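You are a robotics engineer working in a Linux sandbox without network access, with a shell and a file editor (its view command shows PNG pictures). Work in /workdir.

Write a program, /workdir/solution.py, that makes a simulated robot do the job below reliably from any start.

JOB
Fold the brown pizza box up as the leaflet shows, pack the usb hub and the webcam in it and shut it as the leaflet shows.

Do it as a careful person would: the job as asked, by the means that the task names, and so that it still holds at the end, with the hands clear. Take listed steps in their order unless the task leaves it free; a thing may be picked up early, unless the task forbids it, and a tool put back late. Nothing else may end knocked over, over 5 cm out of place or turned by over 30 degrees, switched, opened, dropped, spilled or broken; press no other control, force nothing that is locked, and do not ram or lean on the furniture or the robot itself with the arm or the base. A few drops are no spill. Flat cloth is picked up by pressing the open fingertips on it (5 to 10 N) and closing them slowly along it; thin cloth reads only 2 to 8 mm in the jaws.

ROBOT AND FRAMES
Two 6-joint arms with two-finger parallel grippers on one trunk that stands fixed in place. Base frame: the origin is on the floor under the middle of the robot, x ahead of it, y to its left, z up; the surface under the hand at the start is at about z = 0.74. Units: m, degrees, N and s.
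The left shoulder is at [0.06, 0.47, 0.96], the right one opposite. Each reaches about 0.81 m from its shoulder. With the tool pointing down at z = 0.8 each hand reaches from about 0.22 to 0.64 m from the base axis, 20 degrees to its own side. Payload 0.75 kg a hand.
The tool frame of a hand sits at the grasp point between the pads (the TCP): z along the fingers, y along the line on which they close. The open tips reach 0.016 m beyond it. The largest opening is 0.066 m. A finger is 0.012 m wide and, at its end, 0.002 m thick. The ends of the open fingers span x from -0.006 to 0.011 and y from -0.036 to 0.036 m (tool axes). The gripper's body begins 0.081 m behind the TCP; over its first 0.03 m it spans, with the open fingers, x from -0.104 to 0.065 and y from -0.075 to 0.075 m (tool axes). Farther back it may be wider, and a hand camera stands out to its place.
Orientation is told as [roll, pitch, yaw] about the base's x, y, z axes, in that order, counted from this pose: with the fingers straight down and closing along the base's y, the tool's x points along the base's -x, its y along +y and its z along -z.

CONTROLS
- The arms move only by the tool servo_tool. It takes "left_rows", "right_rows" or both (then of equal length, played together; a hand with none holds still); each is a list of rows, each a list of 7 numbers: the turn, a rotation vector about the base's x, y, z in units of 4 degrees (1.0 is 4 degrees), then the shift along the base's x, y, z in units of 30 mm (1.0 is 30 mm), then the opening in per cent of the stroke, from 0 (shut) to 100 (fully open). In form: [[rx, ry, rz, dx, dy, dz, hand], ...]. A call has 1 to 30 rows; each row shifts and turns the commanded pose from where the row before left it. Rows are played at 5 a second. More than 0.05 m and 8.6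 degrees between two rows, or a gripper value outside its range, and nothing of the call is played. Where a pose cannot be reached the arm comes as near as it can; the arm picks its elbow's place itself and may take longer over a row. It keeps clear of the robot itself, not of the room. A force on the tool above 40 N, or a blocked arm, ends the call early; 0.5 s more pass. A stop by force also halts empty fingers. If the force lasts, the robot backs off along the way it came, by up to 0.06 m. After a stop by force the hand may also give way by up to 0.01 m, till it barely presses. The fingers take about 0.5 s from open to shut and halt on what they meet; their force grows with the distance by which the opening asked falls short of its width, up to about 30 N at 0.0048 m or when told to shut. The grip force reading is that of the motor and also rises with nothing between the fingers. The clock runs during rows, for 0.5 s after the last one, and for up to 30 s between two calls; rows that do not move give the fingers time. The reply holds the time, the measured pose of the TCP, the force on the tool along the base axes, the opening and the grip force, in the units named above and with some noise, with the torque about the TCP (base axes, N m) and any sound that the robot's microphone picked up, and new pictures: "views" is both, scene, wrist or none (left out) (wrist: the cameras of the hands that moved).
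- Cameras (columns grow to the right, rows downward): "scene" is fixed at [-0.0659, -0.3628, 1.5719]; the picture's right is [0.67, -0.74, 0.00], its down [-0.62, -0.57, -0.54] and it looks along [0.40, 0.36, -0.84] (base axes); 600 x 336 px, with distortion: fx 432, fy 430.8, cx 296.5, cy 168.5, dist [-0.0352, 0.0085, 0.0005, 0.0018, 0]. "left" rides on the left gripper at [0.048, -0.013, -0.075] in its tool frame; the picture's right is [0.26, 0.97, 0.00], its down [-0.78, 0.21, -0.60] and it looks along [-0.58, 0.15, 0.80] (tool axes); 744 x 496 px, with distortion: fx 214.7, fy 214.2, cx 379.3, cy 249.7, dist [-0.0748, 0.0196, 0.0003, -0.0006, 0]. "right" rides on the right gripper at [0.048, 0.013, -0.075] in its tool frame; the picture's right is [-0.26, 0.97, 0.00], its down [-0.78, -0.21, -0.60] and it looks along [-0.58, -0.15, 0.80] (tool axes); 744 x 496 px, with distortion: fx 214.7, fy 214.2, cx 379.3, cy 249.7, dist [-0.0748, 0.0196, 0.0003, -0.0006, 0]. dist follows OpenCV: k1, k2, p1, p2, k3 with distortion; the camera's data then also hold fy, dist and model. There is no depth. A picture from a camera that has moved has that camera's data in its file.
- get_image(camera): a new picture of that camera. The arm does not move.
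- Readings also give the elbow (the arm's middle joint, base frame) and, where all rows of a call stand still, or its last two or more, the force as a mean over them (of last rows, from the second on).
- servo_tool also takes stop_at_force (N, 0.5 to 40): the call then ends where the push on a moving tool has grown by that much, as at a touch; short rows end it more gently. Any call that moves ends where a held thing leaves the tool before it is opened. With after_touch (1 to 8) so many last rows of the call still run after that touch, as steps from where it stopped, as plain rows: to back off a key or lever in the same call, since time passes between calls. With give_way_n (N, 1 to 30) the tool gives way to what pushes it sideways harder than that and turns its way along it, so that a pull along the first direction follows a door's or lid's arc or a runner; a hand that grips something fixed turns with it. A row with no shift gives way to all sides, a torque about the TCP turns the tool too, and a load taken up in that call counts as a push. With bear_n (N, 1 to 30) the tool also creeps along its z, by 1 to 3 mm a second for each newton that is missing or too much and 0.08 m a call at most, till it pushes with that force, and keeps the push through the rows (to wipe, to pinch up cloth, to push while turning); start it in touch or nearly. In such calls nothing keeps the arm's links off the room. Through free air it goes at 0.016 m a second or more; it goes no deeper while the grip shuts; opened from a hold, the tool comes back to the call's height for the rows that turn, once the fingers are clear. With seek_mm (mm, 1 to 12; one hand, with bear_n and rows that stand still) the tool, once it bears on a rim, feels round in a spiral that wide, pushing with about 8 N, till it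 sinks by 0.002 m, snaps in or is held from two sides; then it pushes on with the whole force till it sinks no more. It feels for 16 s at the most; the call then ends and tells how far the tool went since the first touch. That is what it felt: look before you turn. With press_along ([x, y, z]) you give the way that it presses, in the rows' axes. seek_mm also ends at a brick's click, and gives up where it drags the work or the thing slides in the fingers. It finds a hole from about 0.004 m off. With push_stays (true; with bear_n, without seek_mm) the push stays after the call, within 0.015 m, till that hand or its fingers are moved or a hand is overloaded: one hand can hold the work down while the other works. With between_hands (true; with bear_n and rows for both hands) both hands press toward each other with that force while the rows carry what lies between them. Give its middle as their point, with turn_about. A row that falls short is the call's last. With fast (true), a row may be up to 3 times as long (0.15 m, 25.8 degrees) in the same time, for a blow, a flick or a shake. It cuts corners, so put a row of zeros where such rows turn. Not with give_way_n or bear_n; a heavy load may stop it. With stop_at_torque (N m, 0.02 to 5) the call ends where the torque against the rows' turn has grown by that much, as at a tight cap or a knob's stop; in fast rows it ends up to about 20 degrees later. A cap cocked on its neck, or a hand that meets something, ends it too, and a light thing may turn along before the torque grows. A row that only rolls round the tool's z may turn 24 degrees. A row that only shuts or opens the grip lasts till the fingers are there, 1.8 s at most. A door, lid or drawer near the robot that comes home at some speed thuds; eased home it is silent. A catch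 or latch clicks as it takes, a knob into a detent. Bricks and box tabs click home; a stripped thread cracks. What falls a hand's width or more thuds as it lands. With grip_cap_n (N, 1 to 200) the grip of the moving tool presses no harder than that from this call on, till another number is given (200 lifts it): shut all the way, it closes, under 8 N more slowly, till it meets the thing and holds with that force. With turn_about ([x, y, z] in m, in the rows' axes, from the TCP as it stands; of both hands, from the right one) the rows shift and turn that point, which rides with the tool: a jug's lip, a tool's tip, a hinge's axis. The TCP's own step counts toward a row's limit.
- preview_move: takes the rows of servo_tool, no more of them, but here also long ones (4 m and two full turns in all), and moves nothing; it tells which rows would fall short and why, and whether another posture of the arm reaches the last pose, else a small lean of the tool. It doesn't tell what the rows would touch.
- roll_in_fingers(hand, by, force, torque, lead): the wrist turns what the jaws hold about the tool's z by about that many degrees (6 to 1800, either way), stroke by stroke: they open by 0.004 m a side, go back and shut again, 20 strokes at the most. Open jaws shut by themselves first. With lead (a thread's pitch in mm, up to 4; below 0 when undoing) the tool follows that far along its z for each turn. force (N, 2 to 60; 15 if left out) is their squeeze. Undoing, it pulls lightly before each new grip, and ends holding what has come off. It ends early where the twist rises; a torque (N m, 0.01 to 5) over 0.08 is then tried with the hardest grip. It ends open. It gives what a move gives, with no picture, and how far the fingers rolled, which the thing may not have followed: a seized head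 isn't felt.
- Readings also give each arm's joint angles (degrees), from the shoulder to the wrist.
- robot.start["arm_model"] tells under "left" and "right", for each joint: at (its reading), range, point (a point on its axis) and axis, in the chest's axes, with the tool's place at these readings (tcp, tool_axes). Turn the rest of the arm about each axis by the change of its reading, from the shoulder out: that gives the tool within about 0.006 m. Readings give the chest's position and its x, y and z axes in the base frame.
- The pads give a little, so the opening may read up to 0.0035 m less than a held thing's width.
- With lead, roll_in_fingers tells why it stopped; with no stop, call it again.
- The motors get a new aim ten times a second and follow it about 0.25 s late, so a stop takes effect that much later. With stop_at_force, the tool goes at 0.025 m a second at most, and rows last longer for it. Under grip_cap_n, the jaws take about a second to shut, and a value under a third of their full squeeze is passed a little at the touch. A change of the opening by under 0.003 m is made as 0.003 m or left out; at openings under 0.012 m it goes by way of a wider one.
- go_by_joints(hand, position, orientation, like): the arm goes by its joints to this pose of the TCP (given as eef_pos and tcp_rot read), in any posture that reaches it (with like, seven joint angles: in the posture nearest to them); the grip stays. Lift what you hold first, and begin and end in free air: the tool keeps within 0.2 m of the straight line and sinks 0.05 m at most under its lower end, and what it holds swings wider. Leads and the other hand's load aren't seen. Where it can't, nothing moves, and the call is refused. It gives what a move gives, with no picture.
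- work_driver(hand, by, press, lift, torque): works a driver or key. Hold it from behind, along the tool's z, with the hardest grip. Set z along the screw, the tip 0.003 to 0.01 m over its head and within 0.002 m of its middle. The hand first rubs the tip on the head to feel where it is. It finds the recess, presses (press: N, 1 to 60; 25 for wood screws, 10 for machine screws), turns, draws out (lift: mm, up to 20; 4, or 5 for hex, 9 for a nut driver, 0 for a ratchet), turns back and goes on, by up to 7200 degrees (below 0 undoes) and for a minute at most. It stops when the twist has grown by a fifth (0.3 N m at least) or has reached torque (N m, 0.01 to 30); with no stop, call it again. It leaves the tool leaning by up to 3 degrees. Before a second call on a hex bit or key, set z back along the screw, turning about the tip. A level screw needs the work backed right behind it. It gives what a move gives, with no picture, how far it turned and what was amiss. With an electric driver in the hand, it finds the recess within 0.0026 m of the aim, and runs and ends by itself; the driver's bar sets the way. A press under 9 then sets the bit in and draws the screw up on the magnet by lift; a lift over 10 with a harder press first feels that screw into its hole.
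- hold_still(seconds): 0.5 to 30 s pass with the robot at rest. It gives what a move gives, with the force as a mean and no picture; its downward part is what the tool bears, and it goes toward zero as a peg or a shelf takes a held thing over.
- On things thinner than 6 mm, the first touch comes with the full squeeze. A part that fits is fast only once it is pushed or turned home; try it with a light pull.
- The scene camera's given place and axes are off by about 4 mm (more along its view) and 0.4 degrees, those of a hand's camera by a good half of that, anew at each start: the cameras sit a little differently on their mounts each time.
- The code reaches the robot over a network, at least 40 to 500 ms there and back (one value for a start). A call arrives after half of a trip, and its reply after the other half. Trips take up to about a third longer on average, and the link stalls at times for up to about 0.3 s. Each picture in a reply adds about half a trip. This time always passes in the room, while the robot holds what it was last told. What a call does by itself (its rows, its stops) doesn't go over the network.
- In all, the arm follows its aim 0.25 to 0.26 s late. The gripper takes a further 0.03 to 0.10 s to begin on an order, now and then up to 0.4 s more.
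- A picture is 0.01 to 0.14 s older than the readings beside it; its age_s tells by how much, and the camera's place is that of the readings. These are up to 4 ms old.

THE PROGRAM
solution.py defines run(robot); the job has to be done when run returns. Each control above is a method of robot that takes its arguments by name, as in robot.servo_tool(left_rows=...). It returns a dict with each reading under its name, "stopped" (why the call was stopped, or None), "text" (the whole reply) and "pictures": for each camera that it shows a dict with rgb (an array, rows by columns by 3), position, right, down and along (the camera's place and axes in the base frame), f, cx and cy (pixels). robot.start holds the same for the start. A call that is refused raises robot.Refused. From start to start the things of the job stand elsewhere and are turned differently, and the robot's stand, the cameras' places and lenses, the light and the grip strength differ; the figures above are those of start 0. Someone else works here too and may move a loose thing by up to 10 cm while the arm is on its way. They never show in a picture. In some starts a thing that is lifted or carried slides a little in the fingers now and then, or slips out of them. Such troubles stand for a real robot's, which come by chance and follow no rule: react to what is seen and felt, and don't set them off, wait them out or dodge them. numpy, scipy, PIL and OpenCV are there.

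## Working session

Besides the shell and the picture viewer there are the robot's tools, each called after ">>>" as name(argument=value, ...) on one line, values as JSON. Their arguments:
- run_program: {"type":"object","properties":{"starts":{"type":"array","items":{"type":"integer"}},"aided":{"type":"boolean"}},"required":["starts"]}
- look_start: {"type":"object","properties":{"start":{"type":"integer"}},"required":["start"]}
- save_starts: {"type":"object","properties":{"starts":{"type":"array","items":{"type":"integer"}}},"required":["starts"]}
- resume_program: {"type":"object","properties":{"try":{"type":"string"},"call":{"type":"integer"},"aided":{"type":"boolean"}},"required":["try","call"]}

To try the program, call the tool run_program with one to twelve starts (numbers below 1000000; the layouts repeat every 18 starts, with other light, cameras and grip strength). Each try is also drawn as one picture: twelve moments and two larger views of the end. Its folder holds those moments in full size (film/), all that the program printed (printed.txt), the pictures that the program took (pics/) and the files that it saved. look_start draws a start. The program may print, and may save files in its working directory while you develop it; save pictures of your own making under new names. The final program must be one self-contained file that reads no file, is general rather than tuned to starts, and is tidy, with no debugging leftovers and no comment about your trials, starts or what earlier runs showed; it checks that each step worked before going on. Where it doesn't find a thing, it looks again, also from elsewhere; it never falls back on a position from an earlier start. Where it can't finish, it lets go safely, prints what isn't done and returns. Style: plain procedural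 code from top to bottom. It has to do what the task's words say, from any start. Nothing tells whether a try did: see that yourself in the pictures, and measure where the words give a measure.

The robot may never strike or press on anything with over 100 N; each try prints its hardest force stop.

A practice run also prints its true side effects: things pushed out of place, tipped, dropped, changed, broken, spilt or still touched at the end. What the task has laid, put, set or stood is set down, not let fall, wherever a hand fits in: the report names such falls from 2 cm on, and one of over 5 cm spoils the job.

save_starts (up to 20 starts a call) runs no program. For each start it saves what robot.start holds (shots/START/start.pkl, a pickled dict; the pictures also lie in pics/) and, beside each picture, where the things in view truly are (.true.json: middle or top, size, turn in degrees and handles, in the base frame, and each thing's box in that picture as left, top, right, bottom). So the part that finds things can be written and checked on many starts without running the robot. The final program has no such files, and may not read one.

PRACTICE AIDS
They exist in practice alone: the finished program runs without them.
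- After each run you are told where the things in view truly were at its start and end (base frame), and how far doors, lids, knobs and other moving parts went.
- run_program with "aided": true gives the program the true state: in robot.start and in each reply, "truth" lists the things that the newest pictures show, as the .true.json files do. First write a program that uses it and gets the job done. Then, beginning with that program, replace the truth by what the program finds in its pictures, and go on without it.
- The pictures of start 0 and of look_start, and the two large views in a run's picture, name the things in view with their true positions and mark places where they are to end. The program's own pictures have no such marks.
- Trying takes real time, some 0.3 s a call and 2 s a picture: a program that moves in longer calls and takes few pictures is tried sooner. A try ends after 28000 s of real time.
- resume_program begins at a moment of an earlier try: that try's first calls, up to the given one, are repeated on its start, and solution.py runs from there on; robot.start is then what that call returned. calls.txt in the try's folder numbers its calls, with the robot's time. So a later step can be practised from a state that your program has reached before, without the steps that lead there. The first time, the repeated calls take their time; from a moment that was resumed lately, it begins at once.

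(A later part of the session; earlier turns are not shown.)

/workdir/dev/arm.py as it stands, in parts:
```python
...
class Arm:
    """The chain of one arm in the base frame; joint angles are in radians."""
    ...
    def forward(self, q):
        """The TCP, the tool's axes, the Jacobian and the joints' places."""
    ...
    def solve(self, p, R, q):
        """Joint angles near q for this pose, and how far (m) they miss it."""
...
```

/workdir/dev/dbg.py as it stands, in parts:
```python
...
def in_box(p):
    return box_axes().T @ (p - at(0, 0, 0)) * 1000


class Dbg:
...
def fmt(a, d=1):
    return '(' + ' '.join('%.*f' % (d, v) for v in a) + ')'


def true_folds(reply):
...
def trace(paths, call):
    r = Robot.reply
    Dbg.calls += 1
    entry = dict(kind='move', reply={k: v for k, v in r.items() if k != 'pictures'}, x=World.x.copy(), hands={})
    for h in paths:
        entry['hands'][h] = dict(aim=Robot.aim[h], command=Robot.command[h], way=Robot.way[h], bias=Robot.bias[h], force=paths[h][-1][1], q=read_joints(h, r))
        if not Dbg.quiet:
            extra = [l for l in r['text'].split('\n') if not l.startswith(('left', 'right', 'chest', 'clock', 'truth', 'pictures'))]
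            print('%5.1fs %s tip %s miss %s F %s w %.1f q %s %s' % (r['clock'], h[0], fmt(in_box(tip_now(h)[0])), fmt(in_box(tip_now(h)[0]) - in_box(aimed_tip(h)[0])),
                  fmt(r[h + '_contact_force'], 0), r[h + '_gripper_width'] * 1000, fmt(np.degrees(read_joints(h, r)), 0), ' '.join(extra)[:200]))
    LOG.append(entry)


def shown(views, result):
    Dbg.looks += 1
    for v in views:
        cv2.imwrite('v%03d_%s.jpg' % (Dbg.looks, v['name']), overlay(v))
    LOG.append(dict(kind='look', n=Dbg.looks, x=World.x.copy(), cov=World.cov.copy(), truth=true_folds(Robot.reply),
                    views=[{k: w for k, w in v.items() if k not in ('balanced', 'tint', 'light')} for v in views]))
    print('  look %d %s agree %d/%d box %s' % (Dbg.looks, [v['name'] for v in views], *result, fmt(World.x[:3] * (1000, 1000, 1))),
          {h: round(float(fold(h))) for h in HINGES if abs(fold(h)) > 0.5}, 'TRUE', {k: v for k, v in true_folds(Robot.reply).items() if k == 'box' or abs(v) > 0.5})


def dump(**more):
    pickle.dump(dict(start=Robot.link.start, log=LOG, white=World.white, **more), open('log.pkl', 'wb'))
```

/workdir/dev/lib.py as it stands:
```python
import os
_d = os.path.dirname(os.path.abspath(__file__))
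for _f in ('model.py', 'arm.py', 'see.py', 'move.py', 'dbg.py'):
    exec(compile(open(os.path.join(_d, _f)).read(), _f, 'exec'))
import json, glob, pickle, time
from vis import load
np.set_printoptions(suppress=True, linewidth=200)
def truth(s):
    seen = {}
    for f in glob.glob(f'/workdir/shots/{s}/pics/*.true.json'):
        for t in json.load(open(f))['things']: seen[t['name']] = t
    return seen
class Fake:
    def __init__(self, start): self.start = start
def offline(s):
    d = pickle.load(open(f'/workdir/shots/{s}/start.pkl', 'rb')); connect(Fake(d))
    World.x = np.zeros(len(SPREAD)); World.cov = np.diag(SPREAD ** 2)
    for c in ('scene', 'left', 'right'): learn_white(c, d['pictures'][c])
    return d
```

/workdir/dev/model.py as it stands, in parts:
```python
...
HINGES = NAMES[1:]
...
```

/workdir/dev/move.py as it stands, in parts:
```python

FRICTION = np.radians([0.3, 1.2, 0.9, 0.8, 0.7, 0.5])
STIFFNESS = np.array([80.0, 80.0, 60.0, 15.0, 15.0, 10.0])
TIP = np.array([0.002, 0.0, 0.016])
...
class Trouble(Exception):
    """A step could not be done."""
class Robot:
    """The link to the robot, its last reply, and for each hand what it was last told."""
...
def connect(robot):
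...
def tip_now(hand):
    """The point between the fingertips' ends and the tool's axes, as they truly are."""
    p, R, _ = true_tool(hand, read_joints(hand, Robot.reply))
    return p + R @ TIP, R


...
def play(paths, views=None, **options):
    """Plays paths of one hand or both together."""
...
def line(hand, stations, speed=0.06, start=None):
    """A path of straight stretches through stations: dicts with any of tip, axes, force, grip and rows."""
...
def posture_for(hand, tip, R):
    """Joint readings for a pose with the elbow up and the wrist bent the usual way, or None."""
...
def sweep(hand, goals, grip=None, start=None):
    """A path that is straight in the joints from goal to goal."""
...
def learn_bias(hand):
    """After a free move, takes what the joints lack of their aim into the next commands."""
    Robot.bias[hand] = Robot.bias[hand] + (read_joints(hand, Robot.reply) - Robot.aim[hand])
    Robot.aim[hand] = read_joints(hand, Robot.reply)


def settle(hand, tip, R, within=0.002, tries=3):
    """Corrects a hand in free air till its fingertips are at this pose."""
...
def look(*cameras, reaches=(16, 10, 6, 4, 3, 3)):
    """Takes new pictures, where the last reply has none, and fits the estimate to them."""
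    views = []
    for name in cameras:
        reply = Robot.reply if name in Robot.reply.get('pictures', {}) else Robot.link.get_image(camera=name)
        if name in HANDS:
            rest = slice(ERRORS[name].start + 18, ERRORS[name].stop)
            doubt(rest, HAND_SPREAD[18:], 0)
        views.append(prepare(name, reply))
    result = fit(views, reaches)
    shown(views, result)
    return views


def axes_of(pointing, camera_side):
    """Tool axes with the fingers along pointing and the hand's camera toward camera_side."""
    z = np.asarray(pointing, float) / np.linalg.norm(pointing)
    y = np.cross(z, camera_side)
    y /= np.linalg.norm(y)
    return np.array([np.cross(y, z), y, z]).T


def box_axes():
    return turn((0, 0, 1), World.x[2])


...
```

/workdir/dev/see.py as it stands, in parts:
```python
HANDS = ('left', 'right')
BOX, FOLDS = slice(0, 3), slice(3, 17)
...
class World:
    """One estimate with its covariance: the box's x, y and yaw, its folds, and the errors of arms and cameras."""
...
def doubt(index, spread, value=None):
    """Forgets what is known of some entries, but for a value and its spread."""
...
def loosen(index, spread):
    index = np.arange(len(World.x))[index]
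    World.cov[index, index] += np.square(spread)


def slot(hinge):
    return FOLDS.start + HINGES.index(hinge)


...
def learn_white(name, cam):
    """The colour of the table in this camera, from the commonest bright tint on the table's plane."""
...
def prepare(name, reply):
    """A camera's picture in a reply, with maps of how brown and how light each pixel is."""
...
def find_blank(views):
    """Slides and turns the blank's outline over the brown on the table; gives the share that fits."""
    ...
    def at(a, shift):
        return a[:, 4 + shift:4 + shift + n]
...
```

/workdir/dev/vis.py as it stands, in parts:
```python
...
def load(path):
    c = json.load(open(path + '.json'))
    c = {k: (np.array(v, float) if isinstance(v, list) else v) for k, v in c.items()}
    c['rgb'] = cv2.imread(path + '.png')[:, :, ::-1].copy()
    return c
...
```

View /workdir/runs/007_start12/pics/000_scene.png

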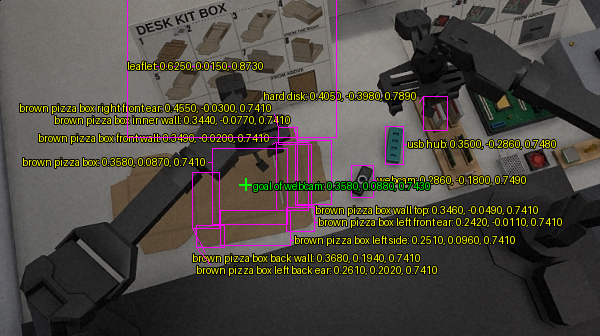

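View /workdir/runs/005_start12/film.png

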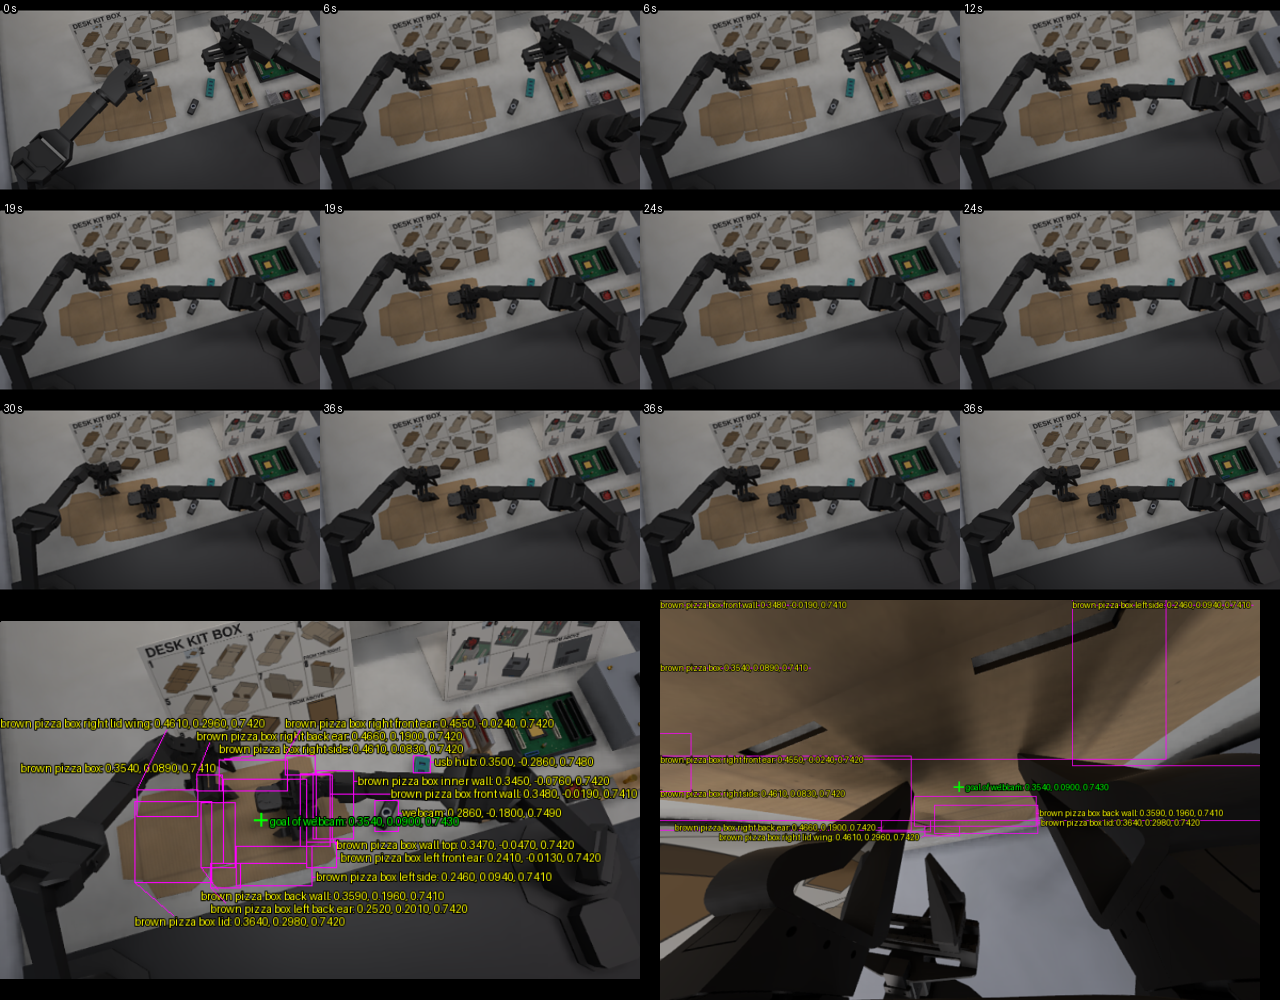

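```bash
cd /workdir; ls my runs/003_start16/pics; cat runs/005_start12/printed.txt | cut -c1-260; cat dev/tile.py dev/vis.py
```

```text
my:
a.png
cal12.pkl
cams.pkl
leaf.png
rect.npy
scenes0.png
scenes1.png

runs/003_start16/pics:
000_left.json
000_left.png
000_right.json
000_right.png
000_scene.json
000_scene.png
003_left.json
003_left.png
005_left.json
005_left.png
006_left.json
006_left.png
007_left.json
007_left.png
008_left.json
008_left.png
010_left.json
010_left.png
011_left.json
011_left.png
012_left.json
012_left.png
013_left.json
013_left.png
015_left.json
015_left.png
016_left.json
016_left.png
017_left.json
017_left.png
020_left.json
020_left.png
021_left.json
021_left.png
022_left.json
022_left.png
024_left.json
024_left.png
025_left.json
025_left.png
025_scene.json
025_scene.png
  look 1 ['scene'] agree 264/731 box (358.0 83.4 -5.3) {} TRUE {'box': (0.358, 0.087, 0.741, -5.0, 0)}
  look 2 ['left'] agree 327/684 box (358.4 84.3 -5.3) {} TRUE {'box': (0.358, 0.087, 0.741, -5.0, 0)}
  look 3 ['right'] agree 202/435 box (359.1 84.4 -5.2) {} TRUE {'box': (0.358, 0.087, 0.741, -5.0, 0)}
  6.1s l tip (101.3 61.9 103.0) miss (-3.7 1.9 -7.0) F (2 -1 2) w 66.1 q (27 39 75 36 68 -80) 
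  look 4 ['left'] agree 184/424 box (358.4 84.3 -5.2) {} TRUE {'box': (0.358, 0.087, 0.741, -5.0, 0)}
 10.2s r tip (-13.5 -25.9 70.5) miss (-3.5 -0.9 -9.5) F (-5 -8 2) w 66.1 q (56 41 83 37 30 -61) 
  look 5 ['right'] agree 212/511 box (358.8 85.8 -5.2) {} TRUE {'box': (0.358, 0.087, 0.741, -5.0, 0)}
 12.2s r tip (-10.4 -19.7 19.4) miss (-0.4 0.3 -0.6) F (-5 -8 3) w 66.1 q (56 47 81 41 25 -65) 
  look 6 ['right'] agree 164/532 box (358.9 85.8 -5.2) {} TRUE {'box': (0.358, 0.087, 0.741, -5.0, 0)}
 13.3s r tip (-13.4 -24.7 10.1) miss (-3.4 -4.7 -4.9) F (1 2 4) w 66.1 q (56 48 83 43 24 -68) 
 14.3s r tip (-9.1 -17.4 17.4) miss (0.9 2.6 2.4) F (-6 -9 3) w 66.1 q (56 48 80 40 26 -65) 
 15.1s r tip (-9.0 -23.1 11.1) miss (1.0 -3.1 -3.9) F (6 10 -7) w 66.1 q (56 48 82 44 24 -68) 
 16.9s r tip (-7.7 -15.2 8.5) miss (2.3 4.8 5.5) F (-4 -7 4) w 66.1 q (56 49 81 45 23 -69) 
[-4.76, -6.79, 4.1]
 18.6s r tip (-7.5 -15.4 7.4) miss (2.5 4.6 4.4) F (-1 -2 13) w 66.1 q (56 49 80 45 24 -68) 
[-1.44, -1.59, 13.76]
 20.4s r tip (-7.3 -15.7 7.3) miss (2.7 4.3 4.3) F (5 8 26) w 66.1 q (56 49 80 45 24 -68) 
[5.46, 7.0, 24.1]
 22.2s r tip (-7.3 -16.3 7.0) miss (2.7 3.7 4.0) F (6 10 36) w 66.1 q (56 49 81 45 24 -69) 
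[5.81, 10.04, 35.48]
 24.2s r tip (-7.5 -16.2 7.0) miss (2.5 3.8 4.0) F (3 4 26) w 66.1 q (56 49 81 45 24 -69) 
[3.8, 4.99, 25.16]
 26.2s l tip (111.9 42.2 30.6) miss (3.5 -2.9 5.3) F (-7 4 3) w 66.1 q (29 48 74 38 58 -86) 
  look 7 ['left'] agree 120/409 box (358.9 85.7 -5.2) {} TRUE {'box': (0.358, 0.086, 0.741, -5.0, 0)}
 27.4s l tip (101.2 47.0 11.8) miss (-7.2 2.0 -5.5) F (3 -1 3) w 66.1 q (29 49 76 38 57 -87) 
 28.2s l tip (110.1 46.7 19.9) miss (1.7 1.7 2.6) F (-10 4 2) w 66.1 q (29 49 74 37 59 -86) 
 29.0s l tip (106.5 43.8 13.9) miss (-1.9 -1.3 -3.4) F (4 -1 2) w 66.1 q (29 49 75 38 57 -87) 
 30.0s l tip (111.1 42.5 7.8) miss (2.7 -2.5 0.5) F (-14 6 8) w 65.5 q (29 51 74 38 57 -87) 
  look 8 ['left'] agree 109/411 box (358.9 85.8 -5.2) {} TRUE {'box': (0.358, 0.086, 0.741, -5.0, 0)}
 31.8s l tip (96.6 48.6 9.8) miss (-3.4 3.6 2.5) F (19 -7 -4) w 66.1 q (29 49 78 39 56 -89) 
  look 9 ['left'] agree 119/431 box (358.4 85.8 -4.8) {'side+': 1} TRUE {'box': (0.357, 0.087, 0.741, -5.0, 0), 'side+': 1.2}
 33.4s l tip (91.6 54.3 19.9) miss (-7.0 9.0 1.4) F (16 -8 -7) w 66.1 q (29 47 78 37 59 -87) 
  look 10 ['left'] agree 128/443 box (355.1 85.9 -3.1) {'side+': 11, 'bear+': 1} TRUE {'box': (0.354, 0.089, 0.741, -3.0, 0), 'side+': 11.3}
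 35.7s l tip (79.5 43.3 41.0) miss (-6.5 -2.9 4.7) F (10 -6 -5) w 66.1 q (30 42 84 39 56 -87) 
  look 11 ['left'] agree 119/433 box (355.0 86.6 -3.0) {} TRUE {'box': (0.354, 0.089, 0.741, -3.0, 0)}
Traceback (most recent call last):
  File "solution.py", line 723, in run
    main(robot)
    ~~~~^^^^^^^
  File "solution.py", line 749, in main
    play({'left': line('left', [dict(tip=arc(30, 5)), dict(tip=arc(45, 8), force=push / 2)], speed=0.02, start=(Robot.aim['left'], push, 100))}, views='wrist'); peek('left', 'right')
                                                                                                                                                                 ~~~~^^^^^^^^^^^^^^^^^
  File "solution.py", line 719, in peek
    look(h)
    ~~~~^^^
  File "solution.py", line 601, in look
    views.append(prepare(name, reply))
                 ~~~~~~~^^^^^^^^^^^^^
  File "solution.py", line 268, in prepare
    p, R = read_pose(name, reply)
           ~~~~~~~~~^^^^^^^^^^^^^
  File "solution.py", line 452, in read_pose
    return np.array(reply[hand + '_eef_pos'], float), from_angles(*reply[hand + '_tcp_rot'])
                    ~~~~~^^^^^^^^^^^^^^^^^^^
KeyError: 'right_eef_pos'
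import sys, cv2, numpy as np
# tile.py cols width files...
cols, w = int(sys.argv[1]), int(sys.argv[2]); ims = []
for f in sys.argv[3:]:
    im = cv2.imread(f)
    if im is None: continue
    if not f.endswith('.jpg'): im = np.clip(im * 1.5, 0, 255).astype(np.uint8)
    if 'left' in f or 'right' in f: im = cv2.rotate(im, cv2.ROTATE_180)
    im = cv2.resize(im, (w, int(w * im.shape[0] / im.shape[1])), interpolation=cv2.INTER_AREA if w < im.shape[1] else cv2.INTER_CUBIC)
    cv2.putText(im, f.split('/')[-1][:-4], (5, 18), 0, 0.6, (0, 255, 255), 2); ims.append(im)
h = max(i.shape[0] for i in ims); ims = [np.pad(i, ((0, h - i.shape[0]), (0, 0), (0, 0))) for i in ims]
ims += [ims[0] * 0] * (-len(ims) % cols)
cv2.imwrite('/workdir/my/a.png', np.vstack([np.hstack(ims[i:i + cols]) for i in range(0, len(ims), cols)]))
import json, numpy as np, cv2
def load(path):
    c = json.load(open(path + '.json'))
    c = {k: (np.array(v, float) if isinstance(v, list) else v) for k, v in c.items()}
    c['rgb'] = cv2.imread(path + '.png')[:, :, ::-1].copy()
    return c
def project(c, P):
    d = np.asarray(P, float) - c['position']
    z = d @ c['along']; zz = np.maximum(z, 1e-4)
    x = d @ c['right'] / zz; y = d @ c['down'] / zz
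    k1, k2, p1, p2, k3 = c['dist']; r2 = x * x + y * y
    s = 1 + k1 * r2 + k2 * r2 ** 2 + k3 * r2 ** 3
    u = x * s + 2 * p1 * x * y + p2 * (r2 + 2 * x * x); v = y * s + p1 * (r2 + 2 * y * y) + 2 * p2 * x * y
    out = np.stack([c['f'] * u + c['cx'], c['fy'] * v + c['cy']], -1)
    out[(z < 1e-3) | (r2 > 9)] = -1e4
    return out
def rectify(c, o, a, b, na, nb):
    # pixel (i,j) -> o + a*j + b*i
    j, i = np.meshgrid(np.arange(na), np.arange(nb))
    P = np.array(o) + j[..., None] * np.array(a) + i[..., None] * np.array(b)
    uv = project(c, P).astype(np.float32)
    return cv2.remap(c['rgb'], uv[..., 0], uv[..., 1], cv2.INTER_CUBIC)
```

View /workdir/my/leaf.png

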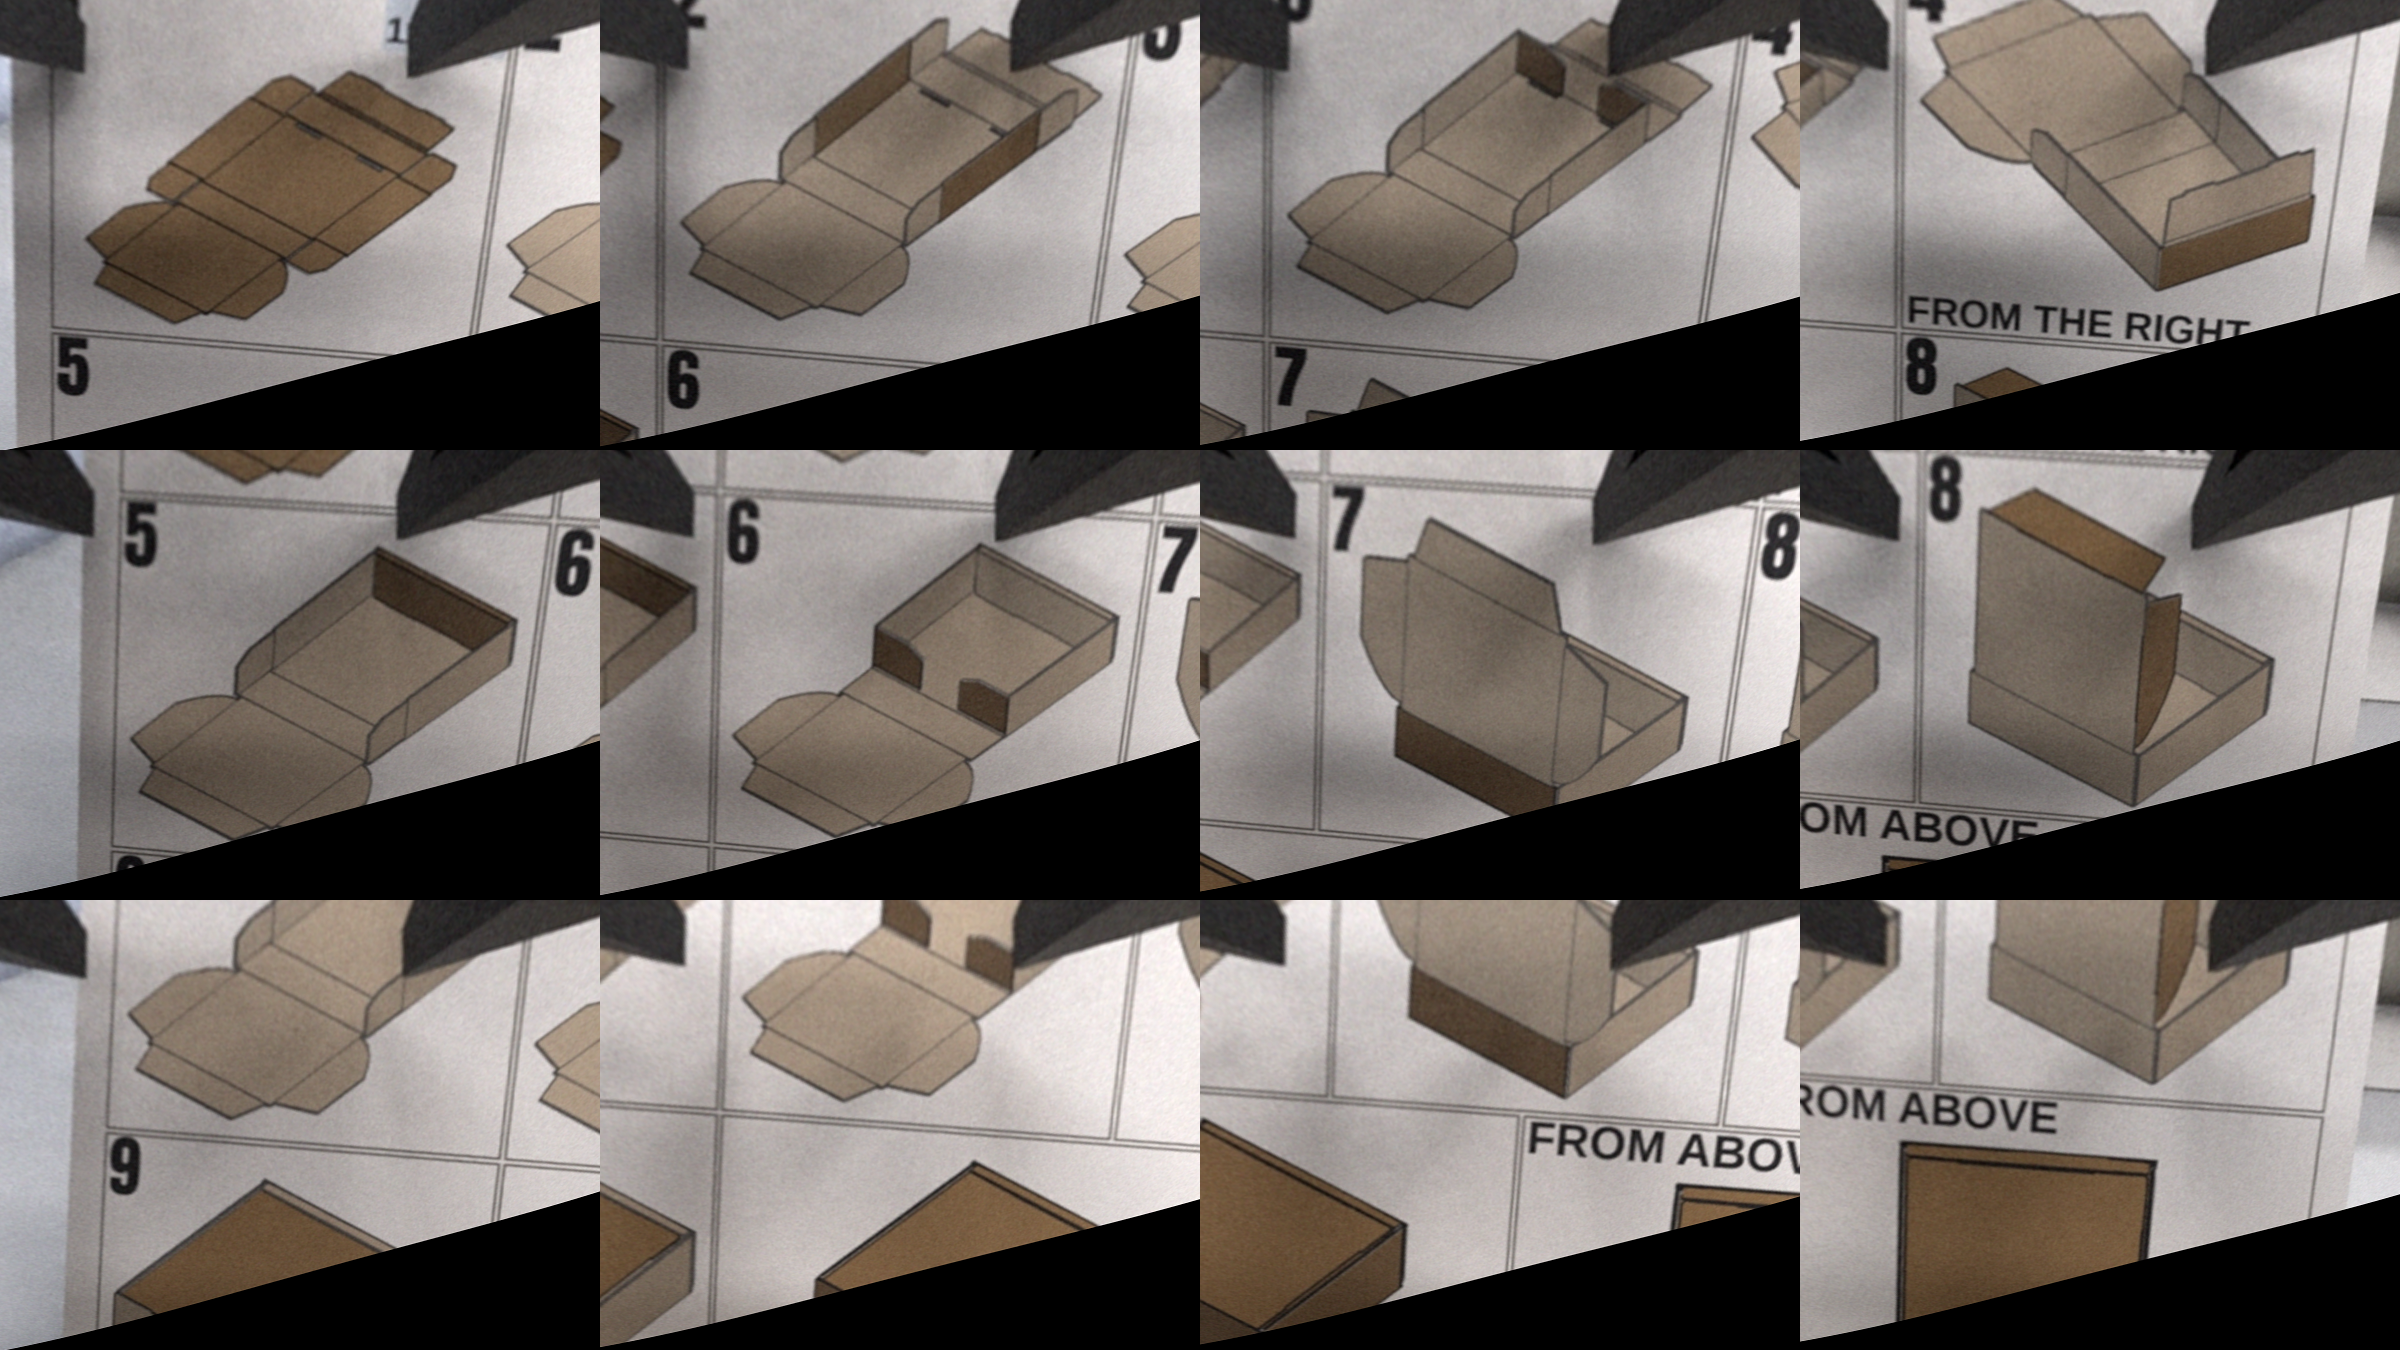

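```bash
cd /workdir/dev; cat an8.py; cat > an9.py <<'E'
from lib import *
for run in ('006_start9','004_start12'):
    d = pickle.load(open(f'/workdir/runs/{run}/log.pkl','rb'))
    if 'log' not in d: print(d.keys()); continue
    connect(Fake(d['start']))
    for h in HANDS:
        A=[];T=[];Q=[]
        for e in d['log']:
            if e.get('kind')!='move' or h not in e['hands']: continue
            r=e['reply']; H=e['hands'][h]; q=H['q']
            qc,_=Robot.arms[h].solve(*H['command'],q)
            J=Robot.arms[h].forward(q)[2]
            tau=J.T@np.r_[r[h+'_contact_force'],r[h+'_moment']]
            A.append(qc-q);T.append(tau);Q.append(q)
        if not A: continue
        A=np.array(A);T=np.array(T);Q=np.array(Q)
        near=np.linalg.norm(np.diff(Q,axis=0),axis=1)<0.15
        dA=np.diff(A,axis=0)[near];dT=np.diff(T,axis=0)[near]
        print(run,h,len(A),near.sum())
        for j in range(6):
            k=(dA[:,j]@dT[:,j])/(dA[:,j]@dA[:,j]); print(j,'k %.1f corr %.2f  sd dq %.2f sd tau %.2f'%(k,np.corrcoef(dA[:,j],dT[:,j])[0,1],np.degrees(dA[:,j].std()),dT[:,j].std()))
E
python3 an9.py
```

```text
from lib import *
from scipy.optimize import least_squares
d=pickle.load(open('runs/006_start9/log.pkl','rb')); D=d['data']; connect(Fake(d['start']))
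for h in HANDS:
  C=np.degrees([x[1][h][0] for x in D]); Q=np.degrees([x[1][h][1] for x in D]); N=np.array([x[0] for x in D])
  for half in (0,1):
    sl=slice(half*80,half*80+80); out=[]
    for j in range(6):
        c,q=C[sl,j],Q[sl,j]
        def res(x): return np.clip(q[:-1],c[1:]+x[0]-abs(x[1]),c[1:]+x[0]+abs(x[1]))-q[1:]
        r=least_squares(res,[np.mean(q-c),0.1]); out.append((r.x[0],abs(r.x[1]),np.std(r.fun)))
    out=np.array(out); print(h,Q[sl].mean(0).round(),'b',out[:,0].round(2),'f',out[:,1].round(2),'res',out[:,2].round(2))
    qm=np.radians(Q[sl].mean(0)); J=Robot.arms[h].forward(qm)[2]; t=J@np.radians(out[:,0]); print('    bias as shift',(t[:3]*1000).round(1),'turn',np.degrees(t[3:]).round(2))
# stiffness from the pressing trial
d=pickle.load(open('runs/005_start12/log.pkl','rb')) if os.path.exists('runs/005_start12/log.pkl') else None
print(d is None)
006_start9 left 122 118
0 k -10.8 corr -0.06  sd dq 0.17 sd tau 0.55
1 k -49.0 corr -0.46  sd dq 0.49 sd tau 0.91
2 k -184.8 corr -0.77  sd dq 0.44 sd tau 1.85
3 k -14.2 corr -0.24  sd dq 0.29 sd tau 0.30
4 k -37.4 corr -0.23  sd dq 0.37 sd tau 1.04
5 k -3.0 corr -0.32  sd dq 0.35 sd tau 0.06
006_start9 right 122 117
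0 k -30.6 corr -0.24  sd dq 0.20 sd tau 0.46
1 k -61.2 corr -0.47  sd dq 0.52 sd tau 1.20
2 k -231.0 corr -0.71  sd dq 0.39 sd tau 2.21
3 k -6.5 corr -0.25  sd dq 0.41 sd tau 0.19
4 k -89.8 corr -0.45  sd dq 0.38 sd tau 1.34
5 k -2.3 corr -0.31  sd dq 0.47 sd tau 0.06
```

```bash
cd /workdir/dev; cat > an9.py <<'E'
from lib import *
offline(12)
q=np.radians([56,49,80,45,24,-68]); J=Robot.arms['right'].forward(q)[2]
p=Robot.arms['right'].forward(q)
print(p[0])
Jt=J[:3]
dq=Jt.T@np.array([0,0,-4.])/np.array([80,80,60,15,15,10.])
print(np.degrees(dq), Jt@dq*1000)
for K in ([43,265,227,10,37,10],[43,150,150,10,37,10],[100,200,200,30,37,20]):
    C=Jt@np.diag(1/np.array(K,float))@Jt.T
    print(K,np.linalg.solve(C,Jt@dq).round(1), (Jt@dq)[2]/C[2,2], np.linalg.eigvalsh(C)*1000)
E
python3 an9.py; grep -n "" /workdir/runs/005_start12/calls.txt | head -30 | cut -c1-200
```

```text
[0.35041784 0.06314277 0.76347698]
[ 0.          1.73143758  1.29440805 -0.68337185  0.75108895  0.00023868] [ -9.8549404  -12.80157065 -27.09774479]
[43, 265, 227, 10, 37, 10] [  0.5   1.6 -13.6] -12.605537471881787 [0.33592382 3.11034687 9.42786795]
[43, 150, 150, 10, 37, 10] [-0.8 -1.1 -7.1] -7.8178228281180635 [0.44821427 4.68719199 9.44096481]
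[100, 200, 200, 30, 37, 20] [-0.7 -1.5 -9.8] -10.699627319218544 [0.36152006 3.26890751 4.55331427]
1:1 6.1 s servo_tool
2:2 10.2 s servo_tool
3:3 12.2 s servo_tool
4:4 13.3 s servo_tool
5:5 14.3 s servo_tool
6:6 15.1 s servo_tool
7:7 16.9 s servo_tool
8:8 18.6 s servo_tool
9:9 20.4 s servo_tool
10:10 22.2 s servo_tool
11:11 24.2 s servo_tool
12:12 26.2 s servo_tool
13:13 27.4 s servo_tool
14:14 28.2 s servo_tool
15:15 29.0 s servo_tool
16:16 30.0 s servo_tool
17:17 31.8 s servo_tool
18:18 33.4 s servo_tool
19:19 35.7 s servo_tool
20:20 36.0 s get_image
```

```bash
cd /workdir/dev; python3 - <<'E'
import re
s=open('move.py').read()
s=s.replace("FRICTION = np.radians([0.3, 1.2, 0.9, 0.8, 0.7, 0.5])","FRICTION = np.radians([0.15, 0.75, 0.34, 0.18, 0.25, 0.2])")
s=s.replace("STIFFNESS = np.array([80.0, 80.0, 60.0, 15.0, 15.0, 10.0])","STIFFNESS = np.array([50.0, 230.0, 200.0, 12.0, 37.0, 10.0])")
s=s.replace("""        reply = Robot.reply if name in Robot.reply.get('pictures', {}) else Robot.link.get_image(camera=name)
""","""        if name not in Robot.reply.get('pictures', {}):
            Robot.reply = dict(Robot.reply, pictures=dict(Robot.reply.get('pictures', {}), **Robot.link.get_image(camera=name)['pictures']))
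""")
s=s.replace("views.append(prepare(name, reply))","views.append(prepare(name, Robot.reply))")
open('move.py','w').write(s)
s=open('dbg.py').read()
s+='''

class Counted:
    """Counts the calls as calls.txt does, and keeps the newest truth."""
    def __init__(self, robot, n=0):
        self.robot, self.start, self.Refused = robot, robot.start, robot.Refused
        Dbg.n, Dbg.truth = n, true_folds(robot.start)

    def __getattr__(self, name):
        def call(**kw):
            r = getattr(self.robot, name)(**kw)
            Dbg.n += 1
            if r.get('pictures'):
                Dbg.truth = true_folds(r)
            return r
        return call


def checkpoint(name, **more):
    state = dict(n=Dbg.n, looks=Dbg.looks, world={k: v for k, v in vars(World).items() if not k.startswith('__')},
                 robot={k: v for k, v in vars(Robot).items() if not k.startswith('__') and k not in ('link', 'reply', 'arms')},
                 reply={k: v for k, v in Robot.reply.items() if k != 'pictures'},
                 start={k: Dbg.start[k] for k in ('arm_model', 'chest position', 'chest axes')}, more=more)
    pickle.dump(state, open('cp_%s.pkl' % name, 'wb'))
    print('== checkpoint %s at call %d' % (name, Dbg.n))


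def restore(robot, blob):
    import base64
    state = pickle.loads(base64.b64decode(blob))
    for k, v in state['world'].items():
        setattr(World, k, v)
    for k, v in state['robot'].items():
        setattr(Robot, k, v)
    Dbg.start, Dbg.looks = state['start'], state['looks']
    Robot.arms = {h: Arm(state['start'], h) for h in HANDS}
    Robot.link = Counted(robot, state['n'])
    Robot.reply = dict(state['reply'], **{k: v for k, v in robot.start.items() if k != 'pictures'})
    return state['more']
'''
s=s.replace("truth=true_folds(Robot.reply),","truth=Dbg.truth,").replace("true_folds(Robot.reply).items()","Dbg.truth.items()")
s=s.replace("print('%5.1fs %s tip","print('#%d %5.1fs %s tip").replace("% (r['clock'], h[0]","% (Dbg.n, r['clock'], h[0]")
open('dbg.py','w').write(s)
E
cat > build.sh <<'E'
#!/bin/bash
# build.sh files...   (CP=runs/x/cp_name.pkl embeds a checkpoint)
cd /workdir/dev; cat model.py arm.py see.py move.py "$@" > ../solution.py
if [ -n "$CP" ]; then python3 -c "
import base64,pickle,sys
b=open('/workdir/$CP','rb').read(); open('/workdir/solution.py','a').write('\nBLOB = %r\n' % base64.b64encode(b).decode()); print('resume at call', pickle.loads(b)['n'])"
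else echo "BLOB = None" >> ../solution.py; fi
python3 -c "import ast;ast.parse(open('/workdir/solution.py').read())"
E
cat > tb.py <<'E'

def begin(robot):
    Dbg.start = robot.start
    connect(Counted(robot))
    for c in ('scene', 'left', 'right'):
        learn_white(c, robot.start['pictures'][c])
    find_blank([prepare('scene', robot.start)])
    look('scene', reaches=(8, 5, 3, 3))
    for h in HANDS:
        look(h, reaches=(36, 30, 24, 16, 10, 6, 4, 3, 3))

def baxes(pointing, side):
    B = box_axes()
    return axes_of(B @ pointing, B @ side)

def fly(hand, tip, R, grip=None, views='wrist'):
    q = posture_for(hand, tip, R)
    if q is None:
        raise Trouble('no posture')
    play({hand: sweep(hand, [q], grip)}, views=views)
    learn_bias(hand)

def peek(*hands):
    for h in hands:
        loosen(BOX, (0.002, 0.002, 1))
        if h not in Robot.reply.get('pictures', {}):
            Robot.reply = dict(Robot.reply, pictures=dict(Robot.reply.get('pictures', {}), **Robot.link.get_image(camera=h)['pictures']))
        t = Dbg.truth
        for k in HINGES:
            if k in t: doubt(slot(k), 1, t[k])
        if 'box' in t and (np.hypot(*(World.x[:2] - t['box'][:2])) > 0.006 or abs(World.x[2] - t['box'][3]) > 2):
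            doubt(BOX, (0.002, 0.002, 1), (*t['box'][:2], t['box'][3]))
        look(h)

def run(robot):
    try:
        if BLOB:
            rest(robot, **restore(robot, BLOB))
        else:
            main(robot)
    except Trouble as e:
        print('TROUBLE', e)
    except Exception:
        import traceback; print(traceback.format_exc())
    dump()
E
cat > t3.py <<'E'

def main(robot):
    begin(robot)
    B = box_axes()
    Rr = baxes((0, 0.6, -0.8), (0, -1, 0))
    Rl = baxes((-0.25, -0.5, -0.83), (0, 1, 0))
    fly('left', at(105, 60, 110), Rl); look('left')
    fly('right', at(-10, -25, 80), Rr); look('right')
    play({'right': line('right', [dict(tip=at(-10, 0, 20), axes=Rr)])}, views='wrist'); look('right')
    settle('right', at(-10, 0, 15), Rr)
    play({'right': line('right', [dict(tip=at(-10, 0, 4)), dict(force=(0, 0, -15), rows=4), dict(rows=3)], speed=0.02)})
    out = Rl[:, 1] * np.sign(Rl[:, 1] @ B[:, 0])
    def pad(x, z): return at(x, 35, z) - out * 0.033
    play({'left': line('left', [dict(tip=pad(141, 20), axes=Rl)])}, views='wrist'); look('left')
    settle('left', pad(141, 12), Rl)
    checkpoint('a', Rl=Rl)
    rest(robot, Rl)

def rest(robot, Rl):
    B = box_axes()
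    out = Rl[:, 1] * np.sign(Rl[:, 1] @ B[:, 0])
    def pad(x, z): return at(x, 35, z) - out * 0.033
    def go(stations, force=(0, 0, 0), speed=0.02, views='wrist'):
        play({'left': line('left', stations, speed=speed, start=(Robot.aim['left'], np.array(force, float), 100))}, views=views)
        print('     pad', fmt(in_box(tip_now('left')[0] + out * 0.033)))
        if views: peek('left')
    down = np.array([0, 0, -2.0])
    go([dict(tip=pad(141, 2), force=down)])
    z0 = in_box(tip_now('left')[0] + out * 0.033)[2]
    def push(a): return -B @ (math.cos(math.radians(a)), 0, math.sin(math.radians(a))) * 3
    def arc(a): return pad(81.5 + 51 * math.cos(math.radians(a)), z0 + 51 * math.sin(math.radians(a)))
    go([dict(tip=arc(0), rows=3), dict(force=push(0) + down / 2, rows=3)], down)
    go([dict(tip=arc(10), force=push(10))], push(0) + down / 2)
    for a in (20, 30, 40):
        go([dict(tip=arc(a), force=push(a))], push(a - 10))
    go([dict(tip=pad(138, 30))])
    go([dict(tip=pad(138, 8))], views=None)
    checkpoint('b', Rl=Rl)
    for x, z in ((105, 18), (90, 25), (80, 30), (70, 30), (58, 28)):
        go([dict(tip=pad(x, z))], speed=0.03)
        go([dict(tip=pad(x + 35, z - 8))], speed=0.04)
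    Robot.reply = Robot.link.hold_still(seconds=20); peek('left')
    checkpoint('c', Rl=Rl)
E
./build.sh dbg.py tb.py t3.py
```

```text
(no output)
```

>>> run_program(starts=[12], aided=true)

```text
start 12: the program ran to its end; ended at 76 s after 29 calls; force stops 0; side effects: kit is still touched; picture: runs/008_start12/film.png
truly, at the start (base frame, m): brown pizza box middle [0.358, 0.087, 0.741], turned -5.0 degrees; usb hub middle [0.35, -0.286, 0.748], turned -26.0 degrees; brown pizza box inside top [0.358, 0.088, 0.743], turned -5.0 degrees; webcam middle [0.286, -0.18, 0.749], turned -42.0 degrees; brown pizza box front wall middle [0.349, -0.02, 0.741], turned to -0.0 degrees (shut 90.0, open 0.0); brown pizza box left side middle [0.251, 0.096, 0.741], turned to -0.0 degrees (shut 90.0, open 0.0); brown pizza box wall top middle [0.346, -0.049, 0.741], turned to -0.0 degrees (shut 90.0, open 0.0); brown pizza box right side middle [0.465, 0.077, 0.741], turned to -0.0 degrees (shut 90.0, open 0.0); brown pizza box left front ear middle [0.242, -0.011, 0.741], turned to -0.0 degrees (shut 90.0, open 0.0); brown pizza box inner wall middle [0.344, -0.077, 0.741], turned to -0.0 degrees (shut 90.0, open 0.0); brown pizza box back wall middle [0.368, 0.194, 0.741], turned to -0.0 degrees (shut 90.0, open 0.0); brown pizza box right front ear middle [0.455, -0.03, 0.741], turned to -0.0 degrees (shut 90.0, open 0.0); brown pizza box left back ear middle [0.261, 0.202, 0.741], turned to 0.0 degrees (shut 90.0, open 0.0); brown pizza box right back ear middle [0.474, 0.184, 0.741], turned to 0.0 degrees (shut 90.0, open 0.0); hard disk middle [0.405, -0.398, 0.789], turned -90.0 degrees; leaflet middle [0.625, 0.015, 0.873], turned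 -89.0 degrees
truly, at the end (base frame, m): brown pizza box middle [0.35, 0.093, 0.741], turned 0.0 degrees; usb hub middle [0.35, -0.286, 0.748], turned -26.0 degrees; brown pizza box inside top [0.35, 0.095, 0.743], turned 0.0 degrees; webcam middle [0.286, -0.18, 0.749], turned -42.0 degrees; brown pizza box right side middle [0.457, 0.093, 0.741], turned to 0.0 degrees (shut 90.0, open 0.0); brown pizza box right back ear middle [0.457, 0.2, 0.742], turned to 0.0 degrees (shut 90.0, open 0.0); brown pizza box back wall middle [0.35, 0.2, 0.741], turned to 0.1 degrees (shut 90.0, open 0.0); brown pizza box front wall middle [0.35, -0.014, 0.741], turned to 0.0 degrees (shut 90.0, open 0.0); brown pizza box left side middle [0.243, 0.093, 0.741], turned to 0.1 degrees (shut 90.0, open 0.0); brown pizza box wall top middle [0.35, -0.043, 0.742], turned to -0.0 degrees (shut 90.0, open 0.0); brown pizza box left front ear middle [0.243, -0.015, 0.742], turned to 0.0 degrees (shut 90.0, open 0.0); brown pizza box right front ear middle [0.457, -0.014, 0.742], turned to -0.0 degrees (shut 90.0, open 0.0); brown pizza box left back ear middle [0.243, 0.2, 0.742], turned to 0.1 degrees (shut 90.0, open 0.0); brown pizza box inner wall middle [0.35, -0.072, 0.742], turned to -0.0 degrees (shut 90.0, open 0.0); brown pizza box right lid wing middle [0.446, 0.306, 0.742], turned to -0.0 degrees (shut 90.0, open 0.0); brown pizza box lid middle [0.349, 0.302, 0.742], turned to -0.0 degrees (shut 90.0, open 0.0)
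truly, parts that move: brown pizza box front wall turns from 90 (shut) to 0 (open) degrees: -0 at the start, -0 to -0 on the way, 0 at the end; brown pizza box left side turns from 90 (shut) to 0 (open) degrees: -0 at the start, -0 to 0.1 on the way, 0.1 at the end; brown pizza box wall top turns from 90 (shut) to 0 (open) degrees: -0 at the start, -0 to -0 on the way, -0 at the end; brown pizza box right side turns from 90 (shut) to 0 (open) degrees: -0 at the start, -0 to 12.8 on the way, 0 at the end; brown pizza box left front ear turns from 90 (shut) to 0 (open) degrees: -0 at the start, -0 to -0 on the way, 0 at the end; brown pizza box inner wall turns from 90 (shut) to 0 (open) degrees: -0 at the start, -0 to -0 on the way, -0 at the end; brown pizza box back wall turns from 90 (shut) to 0 (open) degrees: -0 at the start, -0 to 0.1 on the way, 0.1 at the end; brown pizza box right front ear turns from 90 (shut) to 0 (open) degrees: -0 at the start, -0 to -0 on the way, -0 at the end
9 7.2 -4.3) F (-4 2 3) w 66.1 q (28 53 69 38 66 -82) 
     pad (139.9 42.2 3.7)
== checkpoint b at call 17
#18  35.8s l tip (90.5 54.0 24.1) miss (17.1 17.8 -3.4) F (19 -6 -6) w 66.1 q (28 47 78 39 62 -84) 
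     pad (122.1 52.8 14.6)
  look 15 ['left'] agree 126/435 box (350.2 92.8 -0.1) {'side+': 13} TRUE {'box': (0.35, 0.093, 0.741, 0.0, 0), 'side+': 12.8}
#19  37.4s l tip (109.7 46.5 14.4) miss (1.1 8.7 -5.1) F (-11 6 3) w 66.1 q (27 51 72 38 66 -83) 
     pad (141.1 43.7 4.9)
  look 16 ['left'] agree 131/438 box (349.9 92.9 0.0) {} TRUE {'box': (0.35, 0.093, 0.741, 0.0, 0)}
#20  40.2s l tip (61.2 46.5 30.1) miss (2.6 8.6 -4.4) F (10 -5 -4) w 66.1 q (29 42 87 41 60 -86) 
     pad (92.6 43.6 20.6)
  look 17 ['left'] agree 122/453 box (350.3 92.9 0.1) {} TRUE {'box': (0.35, 0.093, 0.741, 0.0, 0)}
#21  42.0s l tip (94.6 46.4 22.1) miss (1.0 8.5 -4.4) F (-10 4 2) w 66.1 q (28 48 77 38 64 -84) 
     pad (126.0 43.5 12.6)
  look 18 ['left'] agree 133/446 box (350.0 92.8 0.1) {} TRUE {'box': (0.35, 0.093, 0.741, 0.0, 0)}
#22  44.6s l tip (51.5 46.2 35.3) miss (3.0 8.3 -4.2) F (10 -5 -5) w 66.1 q (30 41 90 41 59 -86) 
     pad (83.0 43.3 25.8)
  look 19 ['left'] agree 127/454 box (350.6 92.6 0.0) {} TRUE {'box': (0.35, 0.093, 0.741, 0.0, 0)}
#23  46.5s l tip (84.2 46.2 26.8) miss (0.7 8.3 -4.7) F (-9 5 2) w 66.1 q (28 46 80 39 63 -84) 
     pad (115.7 43.3 17.3)
  look 20 ['left'] agree 127/444 box (350.6 92.6 0.1) {} TRUE {'box': (0.35, 0.093, 0.741, 0.0, 0)}
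#24  49.0s l tip (41.9 45.2 36.9) miss (3.3 7.3 -2.6) F (10 -5 -6) w 66.1 q (31 39 92 42 58 -87) 
     pad (73.3 42.3 27.4)
  look 21 ['left'] agree 132/454 box (350.7 92.7 -0.0) {} TRUE {'box': (0.35, 0.093, 0.741, 0.0, 0)}
#25  50.8s l tip (74.1 46.2 27.8) miss (0.6 8.4 -3.8) F (-9 5 3) w 66.1 q (29 45 83 39 61 -85) 
     pad (105.6 43.4 18.2)
  look 22 ['left'] agree 125/448 box (350.2 92.8 0.1) {} TRUE {'box': (0.35, 0.093, 0.741, 0.0, 0)}
#26  53.4s l tip (29.8 46.1 32.9) miss (3.3 8.1 -4.6) F (9 -5 -6) w 66.1 q (31 38 95 43 56 -87) 
     pad (61.3 43.1 23.4)
  look 23 ['left'] agree 137/460 box (349.8 92.8 0.2) {} TRUE {'box': (0.35, 0.093, 0.741, 0.0, 0)}
#27  55.2s l tip (62.6 46.5 24.3) miss (1.0 8.5 -5.2) F (-9 5 3) w 66.1 q (29 43 86 40 59 -86) 
     pad (94.0 43.5 14.8)
  look 24 ['left'] agree 125/455 box (350.2 92.7 0.1) {} TRUE {'box': (0.35, 0.093, 0.741, 0.0, 0)}
  look 25 ['left'] agree 124/455 box (350.3 92.6 0.1) {} TRUE {'box': (0.35, 0.093, 0.741, 0.0, 0)}
== checkpoint c at call 29
```

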